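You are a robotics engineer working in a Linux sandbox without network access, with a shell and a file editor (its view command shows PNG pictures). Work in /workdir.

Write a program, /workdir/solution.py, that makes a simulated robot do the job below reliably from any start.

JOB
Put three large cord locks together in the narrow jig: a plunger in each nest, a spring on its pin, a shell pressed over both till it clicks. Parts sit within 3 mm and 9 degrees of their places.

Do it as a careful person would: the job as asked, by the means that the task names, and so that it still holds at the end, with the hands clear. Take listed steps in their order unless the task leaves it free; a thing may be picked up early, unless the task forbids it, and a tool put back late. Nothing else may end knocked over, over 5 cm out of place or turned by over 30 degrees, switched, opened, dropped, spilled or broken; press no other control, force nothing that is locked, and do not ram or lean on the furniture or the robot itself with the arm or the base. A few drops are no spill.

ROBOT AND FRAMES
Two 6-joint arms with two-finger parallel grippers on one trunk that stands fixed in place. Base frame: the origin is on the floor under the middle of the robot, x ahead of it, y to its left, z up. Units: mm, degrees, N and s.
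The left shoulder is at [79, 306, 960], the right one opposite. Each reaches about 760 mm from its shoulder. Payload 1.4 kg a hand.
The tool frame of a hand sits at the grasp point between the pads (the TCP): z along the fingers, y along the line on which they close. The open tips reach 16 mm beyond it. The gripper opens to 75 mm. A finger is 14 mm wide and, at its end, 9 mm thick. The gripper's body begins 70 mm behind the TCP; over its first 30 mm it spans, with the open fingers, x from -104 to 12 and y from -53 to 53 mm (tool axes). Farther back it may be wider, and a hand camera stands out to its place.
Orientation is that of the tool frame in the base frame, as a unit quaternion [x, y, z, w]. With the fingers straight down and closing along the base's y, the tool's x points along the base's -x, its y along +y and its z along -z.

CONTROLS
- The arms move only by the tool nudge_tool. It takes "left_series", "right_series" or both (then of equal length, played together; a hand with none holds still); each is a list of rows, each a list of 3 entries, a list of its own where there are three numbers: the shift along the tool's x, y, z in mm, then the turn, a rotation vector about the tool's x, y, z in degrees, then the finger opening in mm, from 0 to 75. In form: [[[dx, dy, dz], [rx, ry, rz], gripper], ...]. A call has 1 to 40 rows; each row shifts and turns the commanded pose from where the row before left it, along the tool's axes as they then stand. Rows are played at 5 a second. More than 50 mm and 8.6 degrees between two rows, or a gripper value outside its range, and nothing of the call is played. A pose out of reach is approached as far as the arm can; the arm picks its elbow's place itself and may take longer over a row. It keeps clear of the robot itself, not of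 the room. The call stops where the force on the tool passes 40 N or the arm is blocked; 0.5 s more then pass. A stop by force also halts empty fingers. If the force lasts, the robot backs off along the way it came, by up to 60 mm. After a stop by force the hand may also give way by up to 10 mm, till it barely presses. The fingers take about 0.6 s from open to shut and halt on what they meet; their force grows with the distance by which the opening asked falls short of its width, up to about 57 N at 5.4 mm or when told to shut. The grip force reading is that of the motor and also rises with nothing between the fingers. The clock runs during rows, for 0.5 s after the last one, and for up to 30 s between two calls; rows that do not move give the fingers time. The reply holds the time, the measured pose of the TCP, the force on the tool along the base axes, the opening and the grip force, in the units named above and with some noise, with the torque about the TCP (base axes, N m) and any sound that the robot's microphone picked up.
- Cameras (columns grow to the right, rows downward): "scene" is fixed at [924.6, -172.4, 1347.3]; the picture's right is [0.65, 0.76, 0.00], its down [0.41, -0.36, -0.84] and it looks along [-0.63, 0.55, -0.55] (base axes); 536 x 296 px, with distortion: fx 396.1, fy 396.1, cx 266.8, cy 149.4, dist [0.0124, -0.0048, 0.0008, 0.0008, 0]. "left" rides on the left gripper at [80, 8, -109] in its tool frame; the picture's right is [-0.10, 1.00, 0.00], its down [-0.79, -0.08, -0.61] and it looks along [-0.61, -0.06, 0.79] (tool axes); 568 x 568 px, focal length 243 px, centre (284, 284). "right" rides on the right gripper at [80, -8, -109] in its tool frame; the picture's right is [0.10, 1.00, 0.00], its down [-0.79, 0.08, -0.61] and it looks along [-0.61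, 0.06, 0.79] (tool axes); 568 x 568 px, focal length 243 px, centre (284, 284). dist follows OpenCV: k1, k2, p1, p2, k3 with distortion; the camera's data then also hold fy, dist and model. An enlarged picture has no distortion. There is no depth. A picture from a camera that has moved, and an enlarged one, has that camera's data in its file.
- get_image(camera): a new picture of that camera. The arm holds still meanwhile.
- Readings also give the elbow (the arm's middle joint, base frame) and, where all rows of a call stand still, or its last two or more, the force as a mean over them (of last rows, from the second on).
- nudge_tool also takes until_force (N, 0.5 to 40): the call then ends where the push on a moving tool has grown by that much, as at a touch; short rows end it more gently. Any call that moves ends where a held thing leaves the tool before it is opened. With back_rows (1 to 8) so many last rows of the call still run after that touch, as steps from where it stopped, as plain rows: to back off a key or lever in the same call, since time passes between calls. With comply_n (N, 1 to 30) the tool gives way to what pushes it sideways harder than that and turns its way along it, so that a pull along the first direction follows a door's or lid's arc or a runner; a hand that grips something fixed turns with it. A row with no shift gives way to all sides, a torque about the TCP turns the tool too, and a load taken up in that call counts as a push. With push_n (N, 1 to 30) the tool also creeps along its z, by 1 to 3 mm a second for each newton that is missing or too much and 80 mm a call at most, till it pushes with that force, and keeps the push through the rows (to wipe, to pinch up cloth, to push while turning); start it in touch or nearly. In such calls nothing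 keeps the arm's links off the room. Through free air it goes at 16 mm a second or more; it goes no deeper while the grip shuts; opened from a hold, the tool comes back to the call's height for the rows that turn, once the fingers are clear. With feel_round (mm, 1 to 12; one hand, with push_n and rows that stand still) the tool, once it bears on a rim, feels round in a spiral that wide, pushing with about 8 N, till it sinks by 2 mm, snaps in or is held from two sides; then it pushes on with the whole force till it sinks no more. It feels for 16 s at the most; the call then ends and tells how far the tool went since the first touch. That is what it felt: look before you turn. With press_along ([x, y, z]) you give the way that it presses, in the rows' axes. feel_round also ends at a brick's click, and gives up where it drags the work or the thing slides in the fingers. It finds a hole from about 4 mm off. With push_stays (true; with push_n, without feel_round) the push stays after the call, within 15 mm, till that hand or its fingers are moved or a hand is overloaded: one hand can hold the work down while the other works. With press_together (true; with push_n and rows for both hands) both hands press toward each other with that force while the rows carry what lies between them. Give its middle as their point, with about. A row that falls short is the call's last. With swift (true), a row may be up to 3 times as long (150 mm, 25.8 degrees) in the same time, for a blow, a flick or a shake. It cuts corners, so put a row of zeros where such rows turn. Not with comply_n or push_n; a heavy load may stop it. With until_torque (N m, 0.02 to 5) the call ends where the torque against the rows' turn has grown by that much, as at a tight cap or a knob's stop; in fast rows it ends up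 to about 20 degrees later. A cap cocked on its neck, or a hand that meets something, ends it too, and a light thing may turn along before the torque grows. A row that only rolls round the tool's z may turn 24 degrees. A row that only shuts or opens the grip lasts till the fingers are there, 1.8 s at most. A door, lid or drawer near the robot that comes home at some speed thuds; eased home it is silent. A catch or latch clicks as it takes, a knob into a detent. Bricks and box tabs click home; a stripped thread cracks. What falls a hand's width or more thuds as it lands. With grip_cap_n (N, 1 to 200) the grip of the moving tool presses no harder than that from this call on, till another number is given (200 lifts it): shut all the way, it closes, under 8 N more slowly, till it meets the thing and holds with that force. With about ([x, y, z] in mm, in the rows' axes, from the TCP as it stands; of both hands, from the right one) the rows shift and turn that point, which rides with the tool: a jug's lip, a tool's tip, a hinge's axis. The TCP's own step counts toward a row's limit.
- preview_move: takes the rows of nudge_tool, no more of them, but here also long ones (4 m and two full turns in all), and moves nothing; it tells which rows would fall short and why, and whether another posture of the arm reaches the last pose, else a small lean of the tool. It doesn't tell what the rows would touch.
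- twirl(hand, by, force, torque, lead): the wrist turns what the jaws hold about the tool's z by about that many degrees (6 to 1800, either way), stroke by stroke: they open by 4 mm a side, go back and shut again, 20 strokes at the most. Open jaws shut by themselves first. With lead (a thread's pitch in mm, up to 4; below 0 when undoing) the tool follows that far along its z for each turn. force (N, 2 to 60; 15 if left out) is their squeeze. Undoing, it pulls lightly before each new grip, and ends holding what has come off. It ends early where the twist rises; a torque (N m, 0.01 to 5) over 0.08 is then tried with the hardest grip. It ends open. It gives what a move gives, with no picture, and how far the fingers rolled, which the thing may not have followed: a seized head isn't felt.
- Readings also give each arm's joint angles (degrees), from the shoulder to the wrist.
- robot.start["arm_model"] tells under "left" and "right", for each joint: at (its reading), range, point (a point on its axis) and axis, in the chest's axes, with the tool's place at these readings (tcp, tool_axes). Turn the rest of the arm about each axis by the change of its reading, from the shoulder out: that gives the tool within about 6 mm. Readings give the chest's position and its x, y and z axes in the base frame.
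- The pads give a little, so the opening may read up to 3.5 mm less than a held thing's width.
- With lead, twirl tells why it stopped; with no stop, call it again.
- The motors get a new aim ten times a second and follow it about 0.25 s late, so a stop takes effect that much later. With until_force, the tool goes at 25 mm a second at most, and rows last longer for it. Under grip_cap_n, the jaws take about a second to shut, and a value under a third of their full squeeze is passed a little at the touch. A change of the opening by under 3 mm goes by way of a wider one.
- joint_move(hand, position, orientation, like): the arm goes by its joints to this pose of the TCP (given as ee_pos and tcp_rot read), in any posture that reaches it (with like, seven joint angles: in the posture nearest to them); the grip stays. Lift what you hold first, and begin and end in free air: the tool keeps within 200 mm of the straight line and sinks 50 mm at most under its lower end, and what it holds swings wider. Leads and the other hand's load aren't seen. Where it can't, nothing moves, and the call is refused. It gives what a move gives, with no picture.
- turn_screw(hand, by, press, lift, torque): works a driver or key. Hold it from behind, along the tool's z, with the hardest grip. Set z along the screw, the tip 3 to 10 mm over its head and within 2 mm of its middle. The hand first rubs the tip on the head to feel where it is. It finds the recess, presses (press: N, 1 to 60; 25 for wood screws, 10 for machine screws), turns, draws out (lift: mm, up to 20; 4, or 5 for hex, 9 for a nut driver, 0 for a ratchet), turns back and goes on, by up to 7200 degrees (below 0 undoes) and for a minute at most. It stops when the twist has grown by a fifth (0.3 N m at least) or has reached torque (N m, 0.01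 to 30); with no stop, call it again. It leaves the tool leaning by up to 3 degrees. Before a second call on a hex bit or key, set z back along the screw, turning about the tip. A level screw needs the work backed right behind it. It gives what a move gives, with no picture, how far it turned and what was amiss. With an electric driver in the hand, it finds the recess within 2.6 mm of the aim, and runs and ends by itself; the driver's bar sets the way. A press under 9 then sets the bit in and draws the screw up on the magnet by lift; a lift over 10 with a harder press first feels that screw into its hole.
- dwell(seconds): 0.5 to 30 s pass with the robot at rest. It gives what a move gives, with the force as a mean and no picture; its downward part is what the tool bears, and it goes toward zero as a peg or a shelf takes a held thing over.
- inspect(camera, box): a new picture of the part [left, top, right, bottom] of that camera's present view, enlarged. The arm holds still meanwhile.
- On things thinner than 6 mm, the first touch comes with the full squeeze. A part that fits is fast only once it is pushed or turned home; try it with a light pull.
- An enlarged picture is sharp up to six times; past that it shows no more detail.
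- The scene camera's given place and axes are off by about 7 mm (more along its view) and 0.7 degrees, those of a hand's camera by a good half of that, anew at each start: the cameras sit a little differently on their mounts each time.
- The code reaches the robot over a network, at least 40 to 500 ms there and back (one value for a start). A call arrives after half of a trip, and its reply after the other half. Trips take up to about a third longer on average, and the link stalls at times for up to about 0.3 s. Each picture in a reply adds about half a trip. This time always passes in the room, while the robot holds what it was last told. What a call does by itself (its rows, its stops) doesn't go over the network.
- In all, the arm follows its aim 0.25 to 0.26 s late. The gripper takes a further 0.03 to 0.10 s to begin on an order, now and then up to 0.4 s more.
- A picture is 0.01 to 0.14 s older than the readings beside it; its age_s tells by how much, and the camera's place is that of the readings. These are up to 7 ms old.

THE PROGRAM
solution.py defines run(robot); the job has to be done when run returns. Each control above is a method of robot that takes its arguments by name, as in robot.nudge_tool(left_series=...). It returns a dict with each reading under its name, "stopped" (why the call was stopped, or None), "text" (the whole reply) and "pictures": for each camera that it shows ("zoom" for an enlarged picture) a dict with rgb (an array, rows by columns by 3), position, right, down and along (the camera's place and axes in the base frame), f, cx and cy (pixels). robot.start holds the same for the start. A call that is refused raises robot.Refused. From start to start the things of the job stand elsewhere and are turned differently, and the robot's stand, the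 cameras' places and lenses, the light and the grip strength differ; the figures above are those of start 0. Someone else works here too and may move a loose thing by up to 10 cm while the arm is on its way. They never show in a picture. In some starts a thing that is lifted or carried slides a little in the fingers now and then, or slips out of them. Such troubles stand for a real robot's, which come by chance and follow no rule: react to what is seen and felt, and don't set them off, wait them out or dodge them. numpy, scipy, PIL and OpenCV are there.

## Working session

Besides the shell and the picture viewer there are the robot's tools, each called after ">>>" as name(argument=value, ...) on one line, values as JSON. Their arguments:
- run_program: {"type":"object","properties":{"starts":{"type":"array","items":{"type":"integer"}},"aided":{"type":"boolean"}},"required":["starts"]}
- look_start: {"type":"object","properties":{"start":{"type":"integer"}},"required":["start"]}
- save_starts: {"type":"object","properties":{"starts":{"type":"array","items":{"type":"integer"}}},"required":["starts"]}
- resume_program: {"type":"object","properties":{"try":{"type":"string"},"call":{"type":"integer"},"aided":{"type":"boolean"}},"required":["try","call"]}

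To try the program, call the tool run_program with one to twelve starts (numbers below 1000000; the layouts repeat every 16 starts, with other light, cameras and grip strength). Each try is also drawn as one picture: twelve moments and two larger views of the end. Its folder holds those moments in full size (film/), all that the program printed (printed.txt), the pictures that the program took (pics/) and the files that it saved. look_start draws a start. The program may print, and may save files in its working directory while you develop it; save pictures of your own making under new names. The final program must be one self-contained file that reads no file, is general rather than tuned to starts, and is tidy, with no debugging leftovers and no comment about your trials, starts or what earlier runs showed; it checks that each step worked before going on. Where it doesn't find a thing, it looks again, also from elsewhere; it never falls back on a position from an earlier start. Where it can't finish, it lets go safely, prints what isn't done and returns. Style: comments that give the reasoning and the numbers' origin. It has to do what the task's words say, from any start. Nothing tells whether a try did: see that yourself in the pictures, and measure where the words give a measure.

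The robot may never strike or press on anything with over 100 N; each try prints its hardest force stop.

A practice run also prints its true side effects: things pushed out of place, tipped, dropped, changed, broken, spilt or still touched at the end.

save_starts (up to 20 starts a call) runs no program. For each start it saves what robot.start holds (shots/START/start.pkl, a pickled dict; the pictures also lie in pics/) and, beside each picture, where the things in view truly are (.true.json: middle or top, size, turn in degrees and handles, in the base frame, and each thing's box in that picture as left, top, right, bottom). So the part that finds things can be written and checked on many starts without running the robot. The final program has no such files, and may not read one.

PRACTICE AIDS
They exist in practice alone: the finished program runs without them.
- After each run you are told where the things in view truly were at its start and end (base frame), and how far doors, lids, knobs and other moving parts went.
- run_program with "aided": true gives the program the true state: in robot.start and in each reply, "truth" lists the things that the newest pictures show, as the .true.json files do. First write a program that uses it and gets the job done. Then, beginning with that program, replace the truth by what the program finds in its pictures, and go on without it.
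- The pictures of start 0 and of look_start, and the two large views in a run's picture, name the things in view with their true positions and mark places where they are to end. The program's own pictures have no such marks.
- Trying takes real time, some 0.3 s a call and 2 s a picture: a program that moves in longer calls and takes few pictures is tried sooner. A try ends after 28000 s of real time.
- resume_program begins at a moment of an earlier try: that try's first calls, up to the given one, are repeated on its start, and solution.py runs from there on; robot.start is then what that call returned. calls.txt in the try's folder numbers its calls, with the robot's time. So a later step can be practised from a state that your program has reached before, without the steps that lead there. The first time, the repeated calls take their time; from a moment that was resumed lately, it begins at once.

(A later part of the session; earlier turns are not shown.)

```bash
cd /workdir; ls; ls dev runs; wc -l dev/*.py
```

```text
dev
pics
runs
shots
solution.py
start0
dev:
c1.pkl
c2.pkl
c4.pkl
c5.pkl
c7.pkl
cal1.py
cal2.py
cal3.py
cal4.py
cal5.py
cal6.py
cal7.py
e1.py
e2.py
e3.py
e4.py
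e4b.py
e5.py
env.py
jigs.pkl
lib0.py
mont.py
old
p1_geom.py
p2_shape.py
p3_models.py
p4_fit.py
p5_kin.py
p6_arm.py
p8_find.py
t1.py
t10.py
t11.py
t12.py
t13.py
t14.py
t2.py
t3.py
t4.py
t5.py
t6.py
t7.py
t8.py
t9.py
tools.py
x_bot.py
x_bot_down.py
x_exp.py
x_rec.py

runs:
002_start0
003_start16
004_start0
005_start6
006_start0
007_start0
008_start0
008_start32
   30 dev/cal1.py
   39 dev/cal2.py
    8 dev/cal3.py
   31 dev/cal4.py
   17 dev/cal5.py
   11 dev/cal6.py
   60 dev/cal7.py
   19 dev/e1.py
   35 dev/e2.py
   22 dev/e3.py
   43 dev/e4.py
   55 dev/e4b.py
   21 dev/e5.py
    3 dev/env.py
   51 dev/lib0.py
   14 dev/mont.py
   89 dev/p1_geom.py
   80 dev/p2_shape.py
  124 dev/p3_models.py
  253 dev/p4_fit.py
   93 dev/p5_kin.py
  181 dev/p6_arm.py
   60 dev/p8_find.py
   11 dev/t1.py
   16 dev/t10.py
   15 dev/t11.py
   42 dev/t12.py
   16 dev/t13.py
    8 dev/t14.py
    9 dev/t2.py
    6 dev/t3.py
    5 dev/t4.py
   17 dev/t5.py
   17 dev/t6.py
   14 dev/t7.py
   20 dev/t8.py
    6 dev/t9.py
   80 dev/tools.py
   51 dev/x_bot.py
    5 dev/x_bot_down.py
   22 dev/x_exp.py
   42 dev/x_rec.py
 1741 total
```

```bash
cd /workdir/dev; cat p1_geom.py p2_shape.py p3_models.py
```

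```text
import cv2
import numpy as np
from scipy.linalg import block_diag
from scipy.spatial import ConvexHull
from scipy.spatial.transform import Rotation

# ----------------------------------------------------------------------------
# Geometry. Poses are 4 x 4 matrices, lengths mm, angles radians unless named deg.
# ----------------------------------------------------------------------------
X, Y, Z = np.eye(3)
DEG = np.pi / 180


def norm(v):
    return float(np.linalg.norm(v))


def unit(v):
    v = np.asarray(v, float)
    return v / np.maximum(np.linalg.norm(v, axis=-1, keepdims=True), 1e-12)


def rot(v):
    """Rotation matrix of a rotation vector."""
    return cv2.Rodrigues(np.array(v, float))[0]


def rotvec(R):
    return Rotation.from_matrix(R).as_rotvec()


def pose(R=None, p=(0, 0, 0)):
    T = np.eye(4)
    if R is not None:
        T[:3, :3] = R
    T[:3, 3] = p
    return T


def shift(*p):
    return pose(None, p[0] if len(p) == 1 else p)


def inv(T):
    return pose(T[:3, :3].T, -T[:3, :3].T @ T[:3, 3])


def apply(T, points):
    return np.asarray(points, float) @ T[:3, :3].T + T[:3, 3]


def nudged(T, d):
    """T shifted by d[:3] and turned about its own origin by d[3:], in the outer axes."""
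    return pose(rot(d[3:]) @ T[:3, :3], T[:3, 3] + d[:3])


def gap(A, B):
    """The d for which nudged(B, d) is A."""
    return np.r_[A[:3, 3] - B[:3, 3], rotvec(A[:3, :3] @ B[:3, :3].T)]


def screw(axis, point, by):
    R = rot(axis * by)
    return pose(R, point - R @ point)


def skew(v):
    return np.array([[0, -v[2], v[1]], [v[2], 0, -v[0]], [-v[1], v[0], 0.0]])


def angle(a, b):
    return float(np.arccos(np.clip(unit(a) @ unit(b), -1, 1)))


def swing(a, b):
    """The least rotation that takes direction a to direction b."""
    return rot(unit(np.cross(a, b)) * angle(a, b))


def heading(v):
    return float(np.arctan2(v[1], v[0]))


def box(x, y, z):
    """Corners of a box; each side is a (low, high) pair or a half width."""
    sides = [s if np.ndim(s) else (-s, s) for s in (x, y, z)]
    return np.array([[a, b, c] for a in sides[0] for b in sides[1] for c in sides[2]], float)


class Shape:
    """What a thing looks like: its edges, and the convex solids that can hide edges."""

    def __init__(self):
        self.edges = np.zeros((0, 4, 3))      # two ends and the normals of the two faces
        self.sharp = np.zeros(0, bool)        # seen also where both faces look at the camera
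        self.bright = np.zeros(0, bool)       # as an outline, brighter than what is behind it
        self.owner = np.zeros(0, int)         # the solid that cannot hide this edge
        self.solids = []
        self.cuts = []                        # boxes cut out of the first solid's edges
        self.corners = np.zeros((0, 3))

    def _add(self, edges, sharp, bright, owner):
        n = len(edges)
        self.edges = np.concatenate([self.edges, edges])
        self.sharp = np.r_[self.sharp, np.broadcast_to(sharp, n)]
        self.bright = np.r_[self.bright, np.full(n, bright)]
        self.owner = np.r_[self.owner, np.full(n, owner)]

    def solid(self, points, edges=True, hides=True, crease=50, bright=False):
        points = np.asarray(points, float)
        hull = ConvexHull(points)
        self.corners = np.r_[self.corners, points[hull.vertices]]
        if hides:
            self.solids.append(np.unique(hull.equations.round(5), axis=0))
        if edges:
            face, side = np.nonzero(hull.neighbors > np.arange(len(hull.neighbors))[:, None])
            n0, n1 = hull.equations[face, :3], hull.equations[hull.neighbors[face, side], :3]
            ends = [points[hull.simplices[face, (side + k) % 3]] for k in (1, 2)]
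            cos = (n0 * n1).sum(1)
            real = cos < 0.99999
            self._add(np.stack([*ends, n0, n1], 1)[real], cos[real] < np.cos(crease * DEG),
                      bright, len(self.solids) - 1 if hides else -1)
        return self

    def line(self, points, facing, owner=-1):
        """A sharp edge along a polyline, seen from the side that `facing` points to."""
        p = np.asarray(points, float)
        n = np.broadcast_to(unit(facing), p[1:].shape)
        self._add(np.stack([p[:-1], p[1:], n, n], 1), True, False, owner)
        return self

    def probe(self, *args):
        return Probe(*args)

    def hides(self, points, eye, margin=-0.15, owner=None):
        """Which points lie behind or inside a solid (grown by margin), seen from eye."""
        hidden = np.zeros(len(points), bool)
        for k, planes in enumerate(self.solids):
            at_point = points @ planes[:, :3].T + planes[:, 3] - margin
            at_eye = planes[:, :3] @ eye + planes[:, 3] - margin
            with np.errstate(divide='ignore', invalid='ignore'):
                t = at_point / (at_point - at_eye)
            enter = np.where(at_point > 0, np.where(at_eye > 0, 2, t), 0).max(1)
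            leave = np.where((at_point <= 0) & (at_eye > 0), t, 1).min(1)
            hidden |= (enter < leave) & (True if owner is None else owner != k)
        return hidden

    def samples(self, eye, step):
        """Points on the edges seen from eye, with directions and outward normals (or zeros)."""
        a, b, n0, n1 = self.edges.transpose(1, 0, 2)
        sight = unit(eye - (a + b) / 2)
        f0, f1 = (n0 * sight).sum(1), (n1 * sight).sum(1)
        outline = f0 * f1 < 0
        # A crease next to a face that is seen nearly edge-on cannot be told from the outline.
        seen = outline | (self.sharp & (np.minimum(f0, f1) > 0.12))
        a, d = a[seen], (b - a)[seen]
        ends = np.cumsum(np.linalg.norm(np.cross(d, sight[seen]), axis=1))
        at = np.arange(step / 2, ends[-1] if len(ends) else 0, step)
        i = np.searchsorted(ends, at)
        starts = np.r_[0, ends][i]
        points = a[i] + d[i] * ((at - starts) / (ends[i] - starts))[:, None]
        out = ((n0 + n1) * (outline & self.bright)[:, None])[seen][i]
        owner = self.owner[seen][i]
        keep = ~self.hides(points, eye, owner=owner)
        for low, high in self.cuts:
            keep &= ~((points > low) & (points < high)).all(1)
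        return points[keep], unit(d[i])[keep], out[keep]


# ----------------------------------------------------------------------------
# The things. All sizes were measured from enlarged pictures.
# A part's frame: origin in its middle, x along its length, z up as it sits in the jig.
# The jig's and the board's: origin on the table, x along the length.
# ----------------------------------------------------------------------------
TABLE = 740.0
NEST_PITCH, NEST_FLOOR, NEST_RIM = 68.5, 16.8, 24.1
BOARD_TOP = 9.0
PLUNGER_HALF = np.array([15.33, 3.12, 11.4])
SHELL_HALF = np.array([20.83, 6.48, 14.04])
SPRING_HALF = np.array([2.6, 2.6, 8.4])
NOTCH_FLOOR, PIN_TIP = 3.34, 12.95
FINGER_TIP = 16.0


def rectangle(a, b, z, x=0.0):
    return [[x - a, -b, z], [x + a, -b, z], [x + a, b, z], [x - a, b, z], [x - a, -b, z]]


def oval(a, b, power, y, count=40):
    t = (np.arange(count) + 0.5) * 2 * np.pi / count
    r = (np.abs(np.cos(t)) ** power + np.abs(np.sin(t)) ** power) ** (-1 / power)
    return np.c_[a * r * np.cos(t), np.full(count, y), b * r * np.sin(t)]


def hole(x, y, z, radius):
    t = np.linspace(0, 2 * np.pi, 17)
    return np.c_[x + radius * np.cos(t), np.full(17, y), z + radius * np.sin(t)]


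def disc(radius, z, count=12, x=0.0, y=0.0):
    t = np.arange(count) * 2 * np.pi / count
    return np.c_[x + radius * np.cos(t), y + radius * np.sin(t), np.full(count, z)]


def jig_shape(detail=True):
    shape = Shape().solid(box(105.1, 26.0, (0, NEST_FLOOR)))
    # The foot of the bar lies in its own soft shadow, which would pull the fit outward.
    shape.cuts = [([-106, -27, -1], [106, 27, 0.5])]
    for side in (-1, 1):
        shape.solid(box((side * 105.1, side * 127.4), 12, (0, 3.6)))
    for x in NEST_PITCH * np.arange(-1, 2):
        shape.solid(box((x - 19.65, x + 19.65), 7.18, (NEST_FLOOR, NEST_RIM)), hides=not detail)
        if detail:
            shape.line(rectangle(17.1, 4.94, NEST_RIM, x), Z).line(rectangle(15.8, 3.5, 22.5, x), Z)
            for side in (-1, 1):
                for (a, b), (c, d) in ((((-19.65, 19.65), (3.5, 7.18)), ((-19.65, 19.65), (4.94, 7.18))),
                                       (((15.8, 19.65), (-7.18, 7.18)), ((17.1, 19.65), (-7.18, 7.18)))):
                    shape.solid(np.r_[box(a, b, (NEST_FLOOR, 22.5)), box(c, d, (NEST_FLOOR, NEST_RIM))]
                                * [side, side, 1] + [x, 0, 0], edges=False)
    return shape


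# The board's holders as boxes: for shells, springs and plungers.
BOARD_HOLDERS = [((x - a, x + a), (y - b, y + b), (BOARD_TOP, top)) for x in (-75.4, 0, 75.4)
                 for a, y, b, top in ((14.4, 46.5, 3.0, 30.5), (1.2, 2.0, 1.2, 16.5), (18.6, -43.5, 5.7, 14.9))]


def board_shape():
    shape = Shape().solid(box(110, 64, (0.8, BOARD_TOP)))
    for k, holder in enumerate(BOARD_HOLDERS):
        if k % 3 != 1:
            shape.solid(box(*holder))
    return shape


def plunger_shape():
    a, h, b = PLUNGER_HALF
    notch = 3.36
    shape = Shape().solid(np.concatenate([oval(a - inset, b - inset, 5.2, side * y, 48) for side in (-1, 1)
                                          for y, inset in ((h, 0.58), (h - 0.58, 0))]),
                          crease=180, bright=True, hides=False)
    shape.cuts = [([-notch + 0.1, -5, 10], [notch - 0.1, -1.6, 12]), ([-notch + 0.1, 1.6, 10], [notch - 0.1, 5, 12])]
    shape.solid(box(a - 2, h - 0.1, (2 - b, NOTCH_FLOOR)), edges=False)
    for side in (-1, 1):
        shape.solid(np.r_[box((side * notch, side * 10), h - 0.1, (2 - b, b - 0.4)),
                          box((side * notch, side * (a - 1)), h - 0.1, (4 - b, b - 4))], edges=False)
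        y = side * h
        shape.line(hole(-8.71, y, 4.24, 3.83), side * Y).line(hole(8.71, y, 4.24, 3.83), side * Y)
        shape.line([[-notch, y, b - 0.5], [-notch, y, NOTCH_FLOOR], [notch, y, NOTCH_FLOOR],
                    [notch, y, b - 0.5]], side * Y)
        shape.line([[side * notch, 0.5 - h, b], [side * notch, h - 0.5, b]], Z)
    return shape.solid(np.r_[disc(1.37, NOTCH_FLOOR), disc(1.37, 10.9), disc(0.58, PIN_TIP)], crease=180)


def shell_shape():
    a, h, b = SHELL_HALF
    rings = ((h, 2.94), (5.44, 0.94), (3.48, 0))
    shape = Shape().solid(np.concatenate([oval(a - inset, b - inset, 2.63, side * y)
                                          for side in (-1, 1) for y, inset in rings]), crease=180, bright=True)
    for side in (-1, 1):
        y = side * h
        shape.line(hole(-8.73, y, 0, 3.68), side * Y, 0).line(hole(8.73, y, 0, 3.68), side * Y, 0)
        shape.line([[-0.9, y, -3.55], [0.9, y, -3.55], [0.9, y, 2.6], [-0.9, y, 2.6], [-0.9, y, -3.55]],
                   side * Y, 0)
    return shape


def finger_shape(width):
    """Both fingers in the tool frame: cross-sections at three heights."""
    shape = Shape()
    cuts = ((FINGER_TIP, -5.6, 5.5, 0, 2.76), (-11.3, -28, 5.6, -0.1, 7.7), (-50, -63.5, 5.7, 1.9, 24))
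    for side in (-1, 1):
        s = [box((back, front), side * (width / 2 + np.array([inner, outer])), (z, z))
             for z, back, front, inner, outer in cuts]
        shape.solid(np.r_[s[0], s[1]], crease=180).solid(np.r_[s[1], s[2]], crease=180)
    shape.cuts = [([-200, -200, -200], [200, 200, -25]), ([-200, -200, -11.6], [200, 200, -11])]
    return shape


def hand_shape(width):
    """The fingers with the gripper's body behind them, for what they hide."""
    shape = finger_shape(width)
    for side in (-1, 1):
        shape.solid(box((-70, 8), side * (width / 2 + np.array([0, 27])), (-75, -49)), edges=False)
    return shape.solid(box((-104, 12), 56, (-110, -62)), edges=False).solid(
        box((-80, -8), 36, (-260, -100)), edges=False)


JIG, JIG_PLAIN, BOARD = jig_shape(), jig_shape(False), board_shape()
PLUNGER, SHELL = plunger_shape(), shell_shape()
SPRING = Shape().solid(np.r_[disc(2.6, -8.4, 24), disc(2.6, 8.4, 24)])
```

```bash
cd /workdir/dev; cat p4_fit.py p5_kin.py
```

```text
# ----------------------------------------------------------------------------
# Pictures, and the fit of shapes to the edges in them.
# ----------------------------------------------------------------------------
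def spread(mm, deg):
    """Covariance of a pose from its standard deviations."""
    return np.diag(np.r_[np.broadcast_to(mm, 3), np.broadcast_to(deg, 3) * DEG] ** 2)


class Node:
    """A pose, in its parent's frame if it has one, and its covariance (None: it is given)."""

    def __init__(self, T, shape=None, cov=None, parent=None):
        self.shape, self.parent = shape, parent
        self.reset(T, cov)

    def reset(self, T, cov):
        self.local, self.prior, self.cov, self.prior_cov = T, T, cov, cov

    def loosen(self, mm, deg):
        """Take the last fit as the prior of the next, allowing for so much change."""
        self.reset(self.local, self.cov + spread(mm, deg))

    @property
    def T(self):
        return self.local if self.parent is None else self.parent.T @ self.local

    def lineage(self):
        return [self] + ([] if self.parent is None else self.parent.lineage())

    def levers(self, points, pull):
        """For each free node that carries this one: how its six freedoms act on `pull` at the points."""
        for n in self.lineage():
            if n.cov is not None:
                R = np.eye(3) if n.parent is None else n.parent.T[:3, :3]
                yield n, np.c_[pull @ R, np.cross(points - n.T[:3, 3], pull) @ R]


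class View:
    """One picture. `cam` is the Node of the camera's pose (x right, y down, z along)."""

    def __init__(self, picture, cam=None, blockers=()):
        self.rgb = picture['rgb']
        self.f, self.c = picture['f'], np.array([picture['cx'], picture['cy']]) - 0.5
        self.k1 = picture['dist'][0] if 'dist' in picture else 0.0
        self.size = np.array(self.rgb.shape[1::-1])
        axes = np.c_[picture['right'], picture['down'], picture['along']]
        self.read = pose(Rotation.from_matrix(axes).as_matrix(), picture['position'])
        self.cam = cam or Node(self.read)
        self.blockers = list(blockers)        # nodes that may stand in the way, as the hands do
        self.fields = {}
        # The square root evens out the grain and brings up the edges of the dark jig.
        self.tone = cv2.GaussianBlur(np.sqrt(self.rgb.astype(np.float32) * 255 + 800), (0, 0), 0.7)

    def project(self, points):
        p = apply(inv(self.cam.T), points)
        xy = p[..., :2] / np.maximum(p[..., 2:], 1.0)
        return xy * (1 + self.k1 * (xy ** 2).sum(-1, keepdims=True)) * self.f + self.c

    def rays(self, pixels):
        xy = (np.asarray(pixels, float) - self.c) / self.f
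        xy = xy / (1 + self.k1 * (xy ** 2).sum(-1, keepdims=True))
        return unit(np.concatenate([xy, np.ones_like(xy[..., :1])], -1)) @ self.cam.T[:3, :3].T

    def on_level(self, pixels, z):
        eye, d = self.cam.T[:3, 3], self.rays(pixels)
        return eye + d * ((z - eye[2]) / np.minimum(d[..., 2:], -0.02))

    def scale(self, point):
        """Pixels per mm at a point."""
        return self.f / max(apply(inv(self.cam.T), point)[2], 30.0)

    def inside(self, pixels, border=2):
        return ((pixels > border) & (pixels < self.size - 1 - border)).all(-1)

    def sample(self, image, pixels):
        p = pixels.astype(np.float32)
        return cv2.remap(image, p[..., 0], p[..., 1], cv2.INTER_LINEAR, borderMode=cv2.BORDER_REPLICATE)

    def edge_field(self, blur):
        """Edge direction (angle doubled, so that both senses agree) times a levelled strength."""
        if blur not in self.fields:
            gx, gy = (cv2.Sobel(self.tone, cv2.CV_32F, *k) / 5.3 for k in ((1, 0), (0, 1)))
            power = (gx * gx + gy * gy).mean(2)
            field = np.dstack([(gx * gx - gy * gy).mean(2), 2 * (gx * gy).mean(2)])
            self.fields[blur] = cv2.GaussianBlur(field / (power + 7.0 ** 2)[..., None], (0, 0), blur)
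        return self.fields[blur]

    def agreement(self, pixels, across, blur):
        """How well rows of pixels lie on edges of the picture that have the normals `across`."""
        field = self.sample(self.edge_field(blur), pixels)
        score = (field[..., 0] * (across[..., 0] ** 2 - across[..., 1] ** 2)
                 + field[..., 1] * 2 * across[..., 0] * across[..., 1])
        return (score * self.inside(pixels)).mean(-1)

    def match(self, points, directions, blur):
        """The same for edge points in space (guess, point, 3) with their directions."""
        uv = self.project(points)
        return self.agreement(uv, unit(self.project(points + directions) - uv)[..., ::-1] * [1, -1], blur)

    def blocked(self, points, others=()):
        hidden = np.zeros(len(points), bool)
        for things, margin in ((others, -0.15), (self.blockers, 0.4)):
            for thing in things:
                back = inv(thing.T)
                hidden |= thing.shape.hides(apply(back, points), apply(back, self.cam.T[:3, 3]), margin)
        return hidden

    def lever(self, points, across):
        """How far points move along `across` in the picture, per mm that they move in space."""
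        uv = self.project(points)
        return np.stack([((self.project(points + 0.01 * e) - uv) * across).sum(1) * 100 for e in (X, Y, Z)], 1)


class Probe:
    """The picture's edge strength across each visible edge point of a body in a view."""

    def __init__(self, view, body, others, reach, step=5.0):
        self.view, self.body = view, body
        eye = view.cam.T[:3, 3]
        step = max(step / view.scale(body.T[:3, 3]), 0.25)
        p, d, out = body.shape.samples(apply(inv(body.T), eye), step)
        p, d, out = apply(body.T, p), d @ body.T[:3, :3].T, out @ body.T[:3, :3].T
        keep = view.inside(view.project(p)) & ((p - eye) @ view.cam.T[:3, 2] > 20)
        self.whole = int(keep.sum())
        keep[keep] = ~view.blocked(p[keep], [o for o in others if o is not body])
        p, d, out = p[keep], d[keep], out[keep]
        self.n, self.points, self.directions = len(p), p, d
        if self.n < 3:
            self.n = 0
            return
        self.uv = view.project(p)
        along = unit(view.project(p + 0.1 * d) - self.uv)
        self.across = along[:, ::-1] * [1, -1]
        self.lever = pull = view.lever(p, self.across)
        self.offsets = np.arange(-reach, reach + 0.1, 0.5 if reach < 8 else 1.0)
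        grid = self.uv[:, None] + self.across[:, None] * self.offsets[None, :, None]
        slope = sum(view.sample(view.tone, grid + s * 0.75 * self.across[:, None] + t * along[:, None]) * s
                    for s in (-1, 1) for t in (-1.5, 0, 1.5)) / 3
        strength = np.linalg.norm(slope, axis=2) / np.sqrt(3)
        side = np.sign(((np.cross(d, unit(p - eye)) * out).sum(1))
                       * (np.cross(d, unit(p - eye)) * pull).sum(1))
        strength[slope.sum(2) * side[:, None] > 0] *= 0.35
        # Only ridges count, each at its own sub-pixel place.
        left, mid, right = strength[:, :-2], strength[:, 1:-1], strength[:, 2:]
        ridge = (mid >= left) & (mid > right)
        fine = 0.5 * (left - right) / np.minimum(left - 2 * mid + right, -1e-6)
        self.places = self.offsets[1:-1] + np.clip(fine, -0.5, 0.5) * (self.offsets[1] - self.offsets[0])
        # Grain gives slopes of 1 to 2 levels; from about 8 on an edge is certain.
        self.weights = np.where(ridge, mid ** 3 / (mid ** 3 + 6.0 ** 3) * (1 + mid / 60), 0.0)

    def seek(self, span):
        """Pull toward the shift of the whole outline, up to span mm, that suits the picture best."""
        reach = min(span * self.view.scale(self.body.T[:3, 3]), 90)
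        step = max(1.5, reach / 22)
        shifts = grid(*[np.arange(-reach, reach + 0.1, step)] * 2)
        pick = np.linspace(0, self.n - 1, min(self.n, 160)).astype(int)
        scores = self.view.agreement(self.uv[pick] + shifts[:, None], self.across[pick], round(step * 0.8))
        # Along a straight edge all shifts score alike: a slight bias keeps the least of them.
        best = shifts[(scores - 0.04 * (shifts ** 2).sum(1) / reach ** 2).argmax()]
        self.pull = lambda moved, blur: (self.across @ best, np.ones(self.n))

    def pull(self, moved, blur):
        """Per point: where the edge is expected, given the points have moved so, and how surely."""
        w = self.weights * np.exp(-0.5 * ((self.places - moved[:, None]) / blur) ** 2)
        total = w.sum(1)
        return (w * self.places).sum(1) / (total + 1e-9), total / (total + 0.25)

    def support(self, blur=1.0):
        """The share of the points that lie on an edge of the picture."""
        return float(np.minimum(self.pull(np.zeros(self.n), blur)[1] * 1.25, 1).mean()) if self.n else 0.0


def fit(pairs, others=(), blurs=(4, 2, 1), step=5.0, seek=0.0):
    """Move the free nodes till the shapes lie on the pictures' edges. pairs: (view, body).

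    Each round probes the pictures anew and pulls every edge point toward the ridges within
    about `blur` pixels. With `seek`, a first round looks for each outline up to so many mm off.
    Returns the last probes, taken at the result.
    """
    bodies = list(dict.fromkeys([b for _, b in pairs] + list(others)))
    nodes = list(dict.fromkeys(n for v, b in pairs for n in v.cam.lineage() + b.lineage() if n.cov is not None))
    slot = {n: slice(6 * k, 6 * k + 6) for k, n in enumerate(nodes)}
    size = 6 * len(nodes)
    for turn, blur in enumerate(([2] if seek else []) + list(blurs) if nodes else ()):
        probes = [p for p in (b.shape.probe(v, b, bodies, 2.5 * blur + 2, step) for v, b in pairs) if p.n]
        for p in probes if seek and not turn else ():
            p.seek(seek)
        H0, g0, rows = np.zeros((size, size)), np.zeros(size), []
        for n in nodes:
            H0[slot[n], slot[n]] = np.linalg.inv(n.prior_cov)
            g0[slot[n]] = H0[slot[n], slot[n]] @ gap(n.prior, n.local)
        for p in probes:
            rows.append(np.zeros((p.n, size)))
            for n, part in (*p.body.levers(p.points, p.lever), *p.view.cam.levers(p.points, -p.lever)):
                rows[-1][:, slot[n]] += part
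        d, H = np.zeros(size), H0
        for _ in range(8):
            H, g = H0.copy(), g0.copy()
            for p, J in zip(probes, rows):
                target, sure = p.pull(J @ d, blur)
                # Neighbouring points share their errors: each counts as good to 2 pixels only.
                JW = J.T * (sure / max(2.0, blur) ** 2)
                H += JW @ J
                g += JW @ target
            d = np.linalg.solve(H, g)
        cov = np.linalg.inv(H)
        for n in nodes:
            n.local, n.cov = nudged(n.local, d[slot[n]]), cov[slot[n], slot[n]]
    return [b.shape.probe(v, b, bodies, 4, step) for v, b in pairs]


def peaks(guesses, scores, apart, count):
    """Indices of the best guesses that differ from each other by more than `apart`."""
    chosen, open_ = [], np.ones(len(scores), bool)
    while len(chosen) < count and open_.any():
        k = int(np.where(open_, scores, -np.inf).argmax())
        chosen.append(k)
        open_ &= (np.abs(guesses - guesses[k]) > apart).any(1)
    return chosen


def grid(*axes):
    return np.stack(np.meshgrid(*axes, indexing='ij'), -1).reshape(-1, len(axes))


def mean_support(probes):
    return sum(p.support() * p.n for p in probes) / max(sum(p.n for p in probes), 1)


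def register(view, mover, bodies, wide_deg, others=(), tries=3):
    """Fit `mover`, which carries the camera, to bodies of known pose if it may be off by so many degrees."""
    start, eye = mover.local, view.cam.T[:3, 3]
    probes = [Probe(view, b, [*bodies, *others], 2, 8.0) for b in bodies]
    if sum(p.n for p in probes) < 20:
        return 0.0
    points, directions = (np.concatenate([getattr(p, k) for p in probes]) for k in ('points', 'directions'))
    pick = np.linspace(0, len(points) - 1, 200).astype(int)
    step = max(3.0 / view.f, wide_deg * DEG / 14)
    pans = np.arange(-wide_deg * DEG, wide_deg * DEG + step / 2, step)
    sight = unit(points.mean(0) - eye)
    side = unit(np.cross(sight, view.cam.T[:3, 0]))
    turns = grid(pans, pans, np.linspace(-1, 1, 7) * wide_deg * DEG) @ [side, np.cross(sight, side), sight]
    R = Rotation.from_rotvec(turns).as_matrix()
    scores = view.match((points[pick] - eye) @ R + eye, directions[pick] @ R, round(step * view.f * 0.8))
    results = []
    for k in peaks(turns, scores, 2.5 * step, tries):
        mover.local = screw(turns[k], eye, 1.0) @ start
        support = mean_support(fit([(view, b) for b in bodies], others, (6, 4, 2, 1), 7.0))
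        results.append((support, mover.local, mover.cov))
    support, mover.local, mover.cov = max(results, key=lambda r: r[0])
    return support


# ----------------------------------------------------------------------------
# Arm kinematics.
# ----------------------------------------------------------------------------
JOINTS = [0, 1, 3, 4, 5, 6]                   # the third of the seven readings is no joint


def read_pose(reply, hand):
    return pose(Rotation.from_quat(reply[hand + '_tcp_rot']).as_matrix(), reply[hand + '_ee_pos'])


class Chain:
    """An arm: base turn, three parallel pitch joints, then two wrist joints whose axes meet."""

    def __init__(self, start, hand):
        model = start['arm_model'][hand]
        chest = pose(Rotation.from_matrix(np.array(start['chest axes']).T).as_matrix(),
                     start['chest position'])
        at = np.array(model['at'])[JOINTS] * DEG
        axes = unit(np.array(model['axis'])[JOINTS]) @ chest[:3, :3].T
        points = apply(chest, np.array(model['point'])[JOINTS])
        self.limits = np.array(model['range'])[JOINTS] * DEG
        # Undo the readings to get the axes at zero.
        undo = np.eye(4)
        self.axes, self.points = np.zeros((6, 3)), np.zeros((6, 3))
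        for k in range(6):
            self.axes[k], self.points[k] = undo[:3, :3] @ axes[k], apply(undo, points[k])
            undo = screw(self.axes[k], self.points[k], -at[k]) @ undo
        tool = pose(Rotation.from_matrix(np.array(model['tool_axes']).T).as_matrix(), model['tcp'])
        self.tool = undo @ chest @ tool
        # The wrist's centre, and the arm's plane at zero with (out, up) as its coordinates.
        self.wrist = self.points[4] + self.axes[4] * ((self.points[5] - self.points[4]) @ self.axes[4])
        self.out = unit(np.cross(self.axes[1], Z))
        self.flat = [complex((p - self.points[0]) @ self.out, p[2])
                     for p in (*self.points[1:4], self.wrist)]

    def links(self, q):
        frames = [np.eye(4)]
        for k in range(6):
            frames.append(frames[-1] @ screw(self.axes[k], self.points[k], q[k]))
        return frames

    def forward(self, q):
        return self.links(q)[6] @ self.tool

    def jacobian(self, q):
        """The tool's shift and turn (base axes) per radian of each joint."""
        frames = self.links(q)
        tcp = (frames[6] @ self.tool)[:3, 3]
        axes = np.array([F[:3, :3] @ a for F, a in zip(frames, self.axes)])
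        points = np.array([apply(F, p) for F, p in zip(frames, self.points)])
        return np.c_[np.cross(axes, tcp - points), axes].T

    def skeleton(self, q):
        """Shoulder, elbow, forearm's end, wrist centre and TCP."""
        F = self.links(q)
        return np.array([apply(F[k], self.points[k]) for k in (1, 2, 3)]
                        + [apply(F[6], self.wrist), (F[6] @ self.tool)[:3, 3]])

    def inverse(self, T):
        """Joint angles (elbow up) for tool poses (..., 4, 4), and their least distance from a limit.

        That distance is negative out of reach.
        """
        D = np.asarray(T) @ inv(self.tool)
        wrist = D[..., :3, :3] @ self.wrist + D[..., :3, 3]
        dx, dy = wrist[..., 0] - self.points[0, 0], wrist[..., 1] - self.points[0, 1]
        turn = np.angle((dx + 1j * dy) * np.exp(-1j * heading(self.out)))
        c, s = np.cos(turn)[..., None], np.sin(turn)[..., None]
        out = c * self.out + s * np.cross(Z, self.out)
        side = np.cross(Z, out)
        roll_axis = D[..., :3, :3] @ self.axes[5]
        # At zero the roll axis lies along the pitch axis: the fifth angle is the one between them.
        start = self.axes[5] @ self.axes[1]
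        q5 = np.arccos(np.clip((roll_axis * side).sum(-1) * np.sign(start), -1, 1))
        bend_axis = unit(np.cross(side * np.sign(start), roll_axis))
        bend0 = complex(self.axes[4] @ self.out, self.axes[4, 2])
        pitch = -np.angle(((bend_axis * out).sum(-1) + 1j * bend_axis[..., 2]) / bend0)
        turned = D[..., :3, :3] @ self.axes[4]
        q6 = np.arctan2((np.cross(bend_axis, turned) * roll_axis).sum(-1), (bend_axis * turned).sum(-1))
        shoulder, elbow, fore, centre = self.flat
        span = np.hypot(dx, dy) + 1j * wrist[..., 2] - (centre - fore) * np.exp(-1j * pitch) - shoulder
        a, b, d = abs(elbow - shoulder), abs(fore - elbow), np.abs(span)
        cos_bend = (d * d - a * a - b * b) / (2 * a * b)
        bend = np.arccos(np.clip(cos_bend, -1, 1))
        upper = np.angle(span) + np.arctan2(b * np.sin(bend), a + b * np.cos(bend))
        q2 = np.angle(elbow - shoulder) - upper
        q3 = np.angle(fore - elbow) - (upper - bend) - q2
        q = np.stack([turn * np.sign(self.axes[0, 2]), q2, q3, pitch - q2 - q3, q5, q6], -1)
        q = (q + np.pi) % (2 * np.pi) - np.pi
        room = np.minimum(q - self.limits[:, 0], self.limits[:, 1] - q).min(-1)
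        return q, np.where(cos_bend > 1, (a + b - d) / a - 0.04, room)
```

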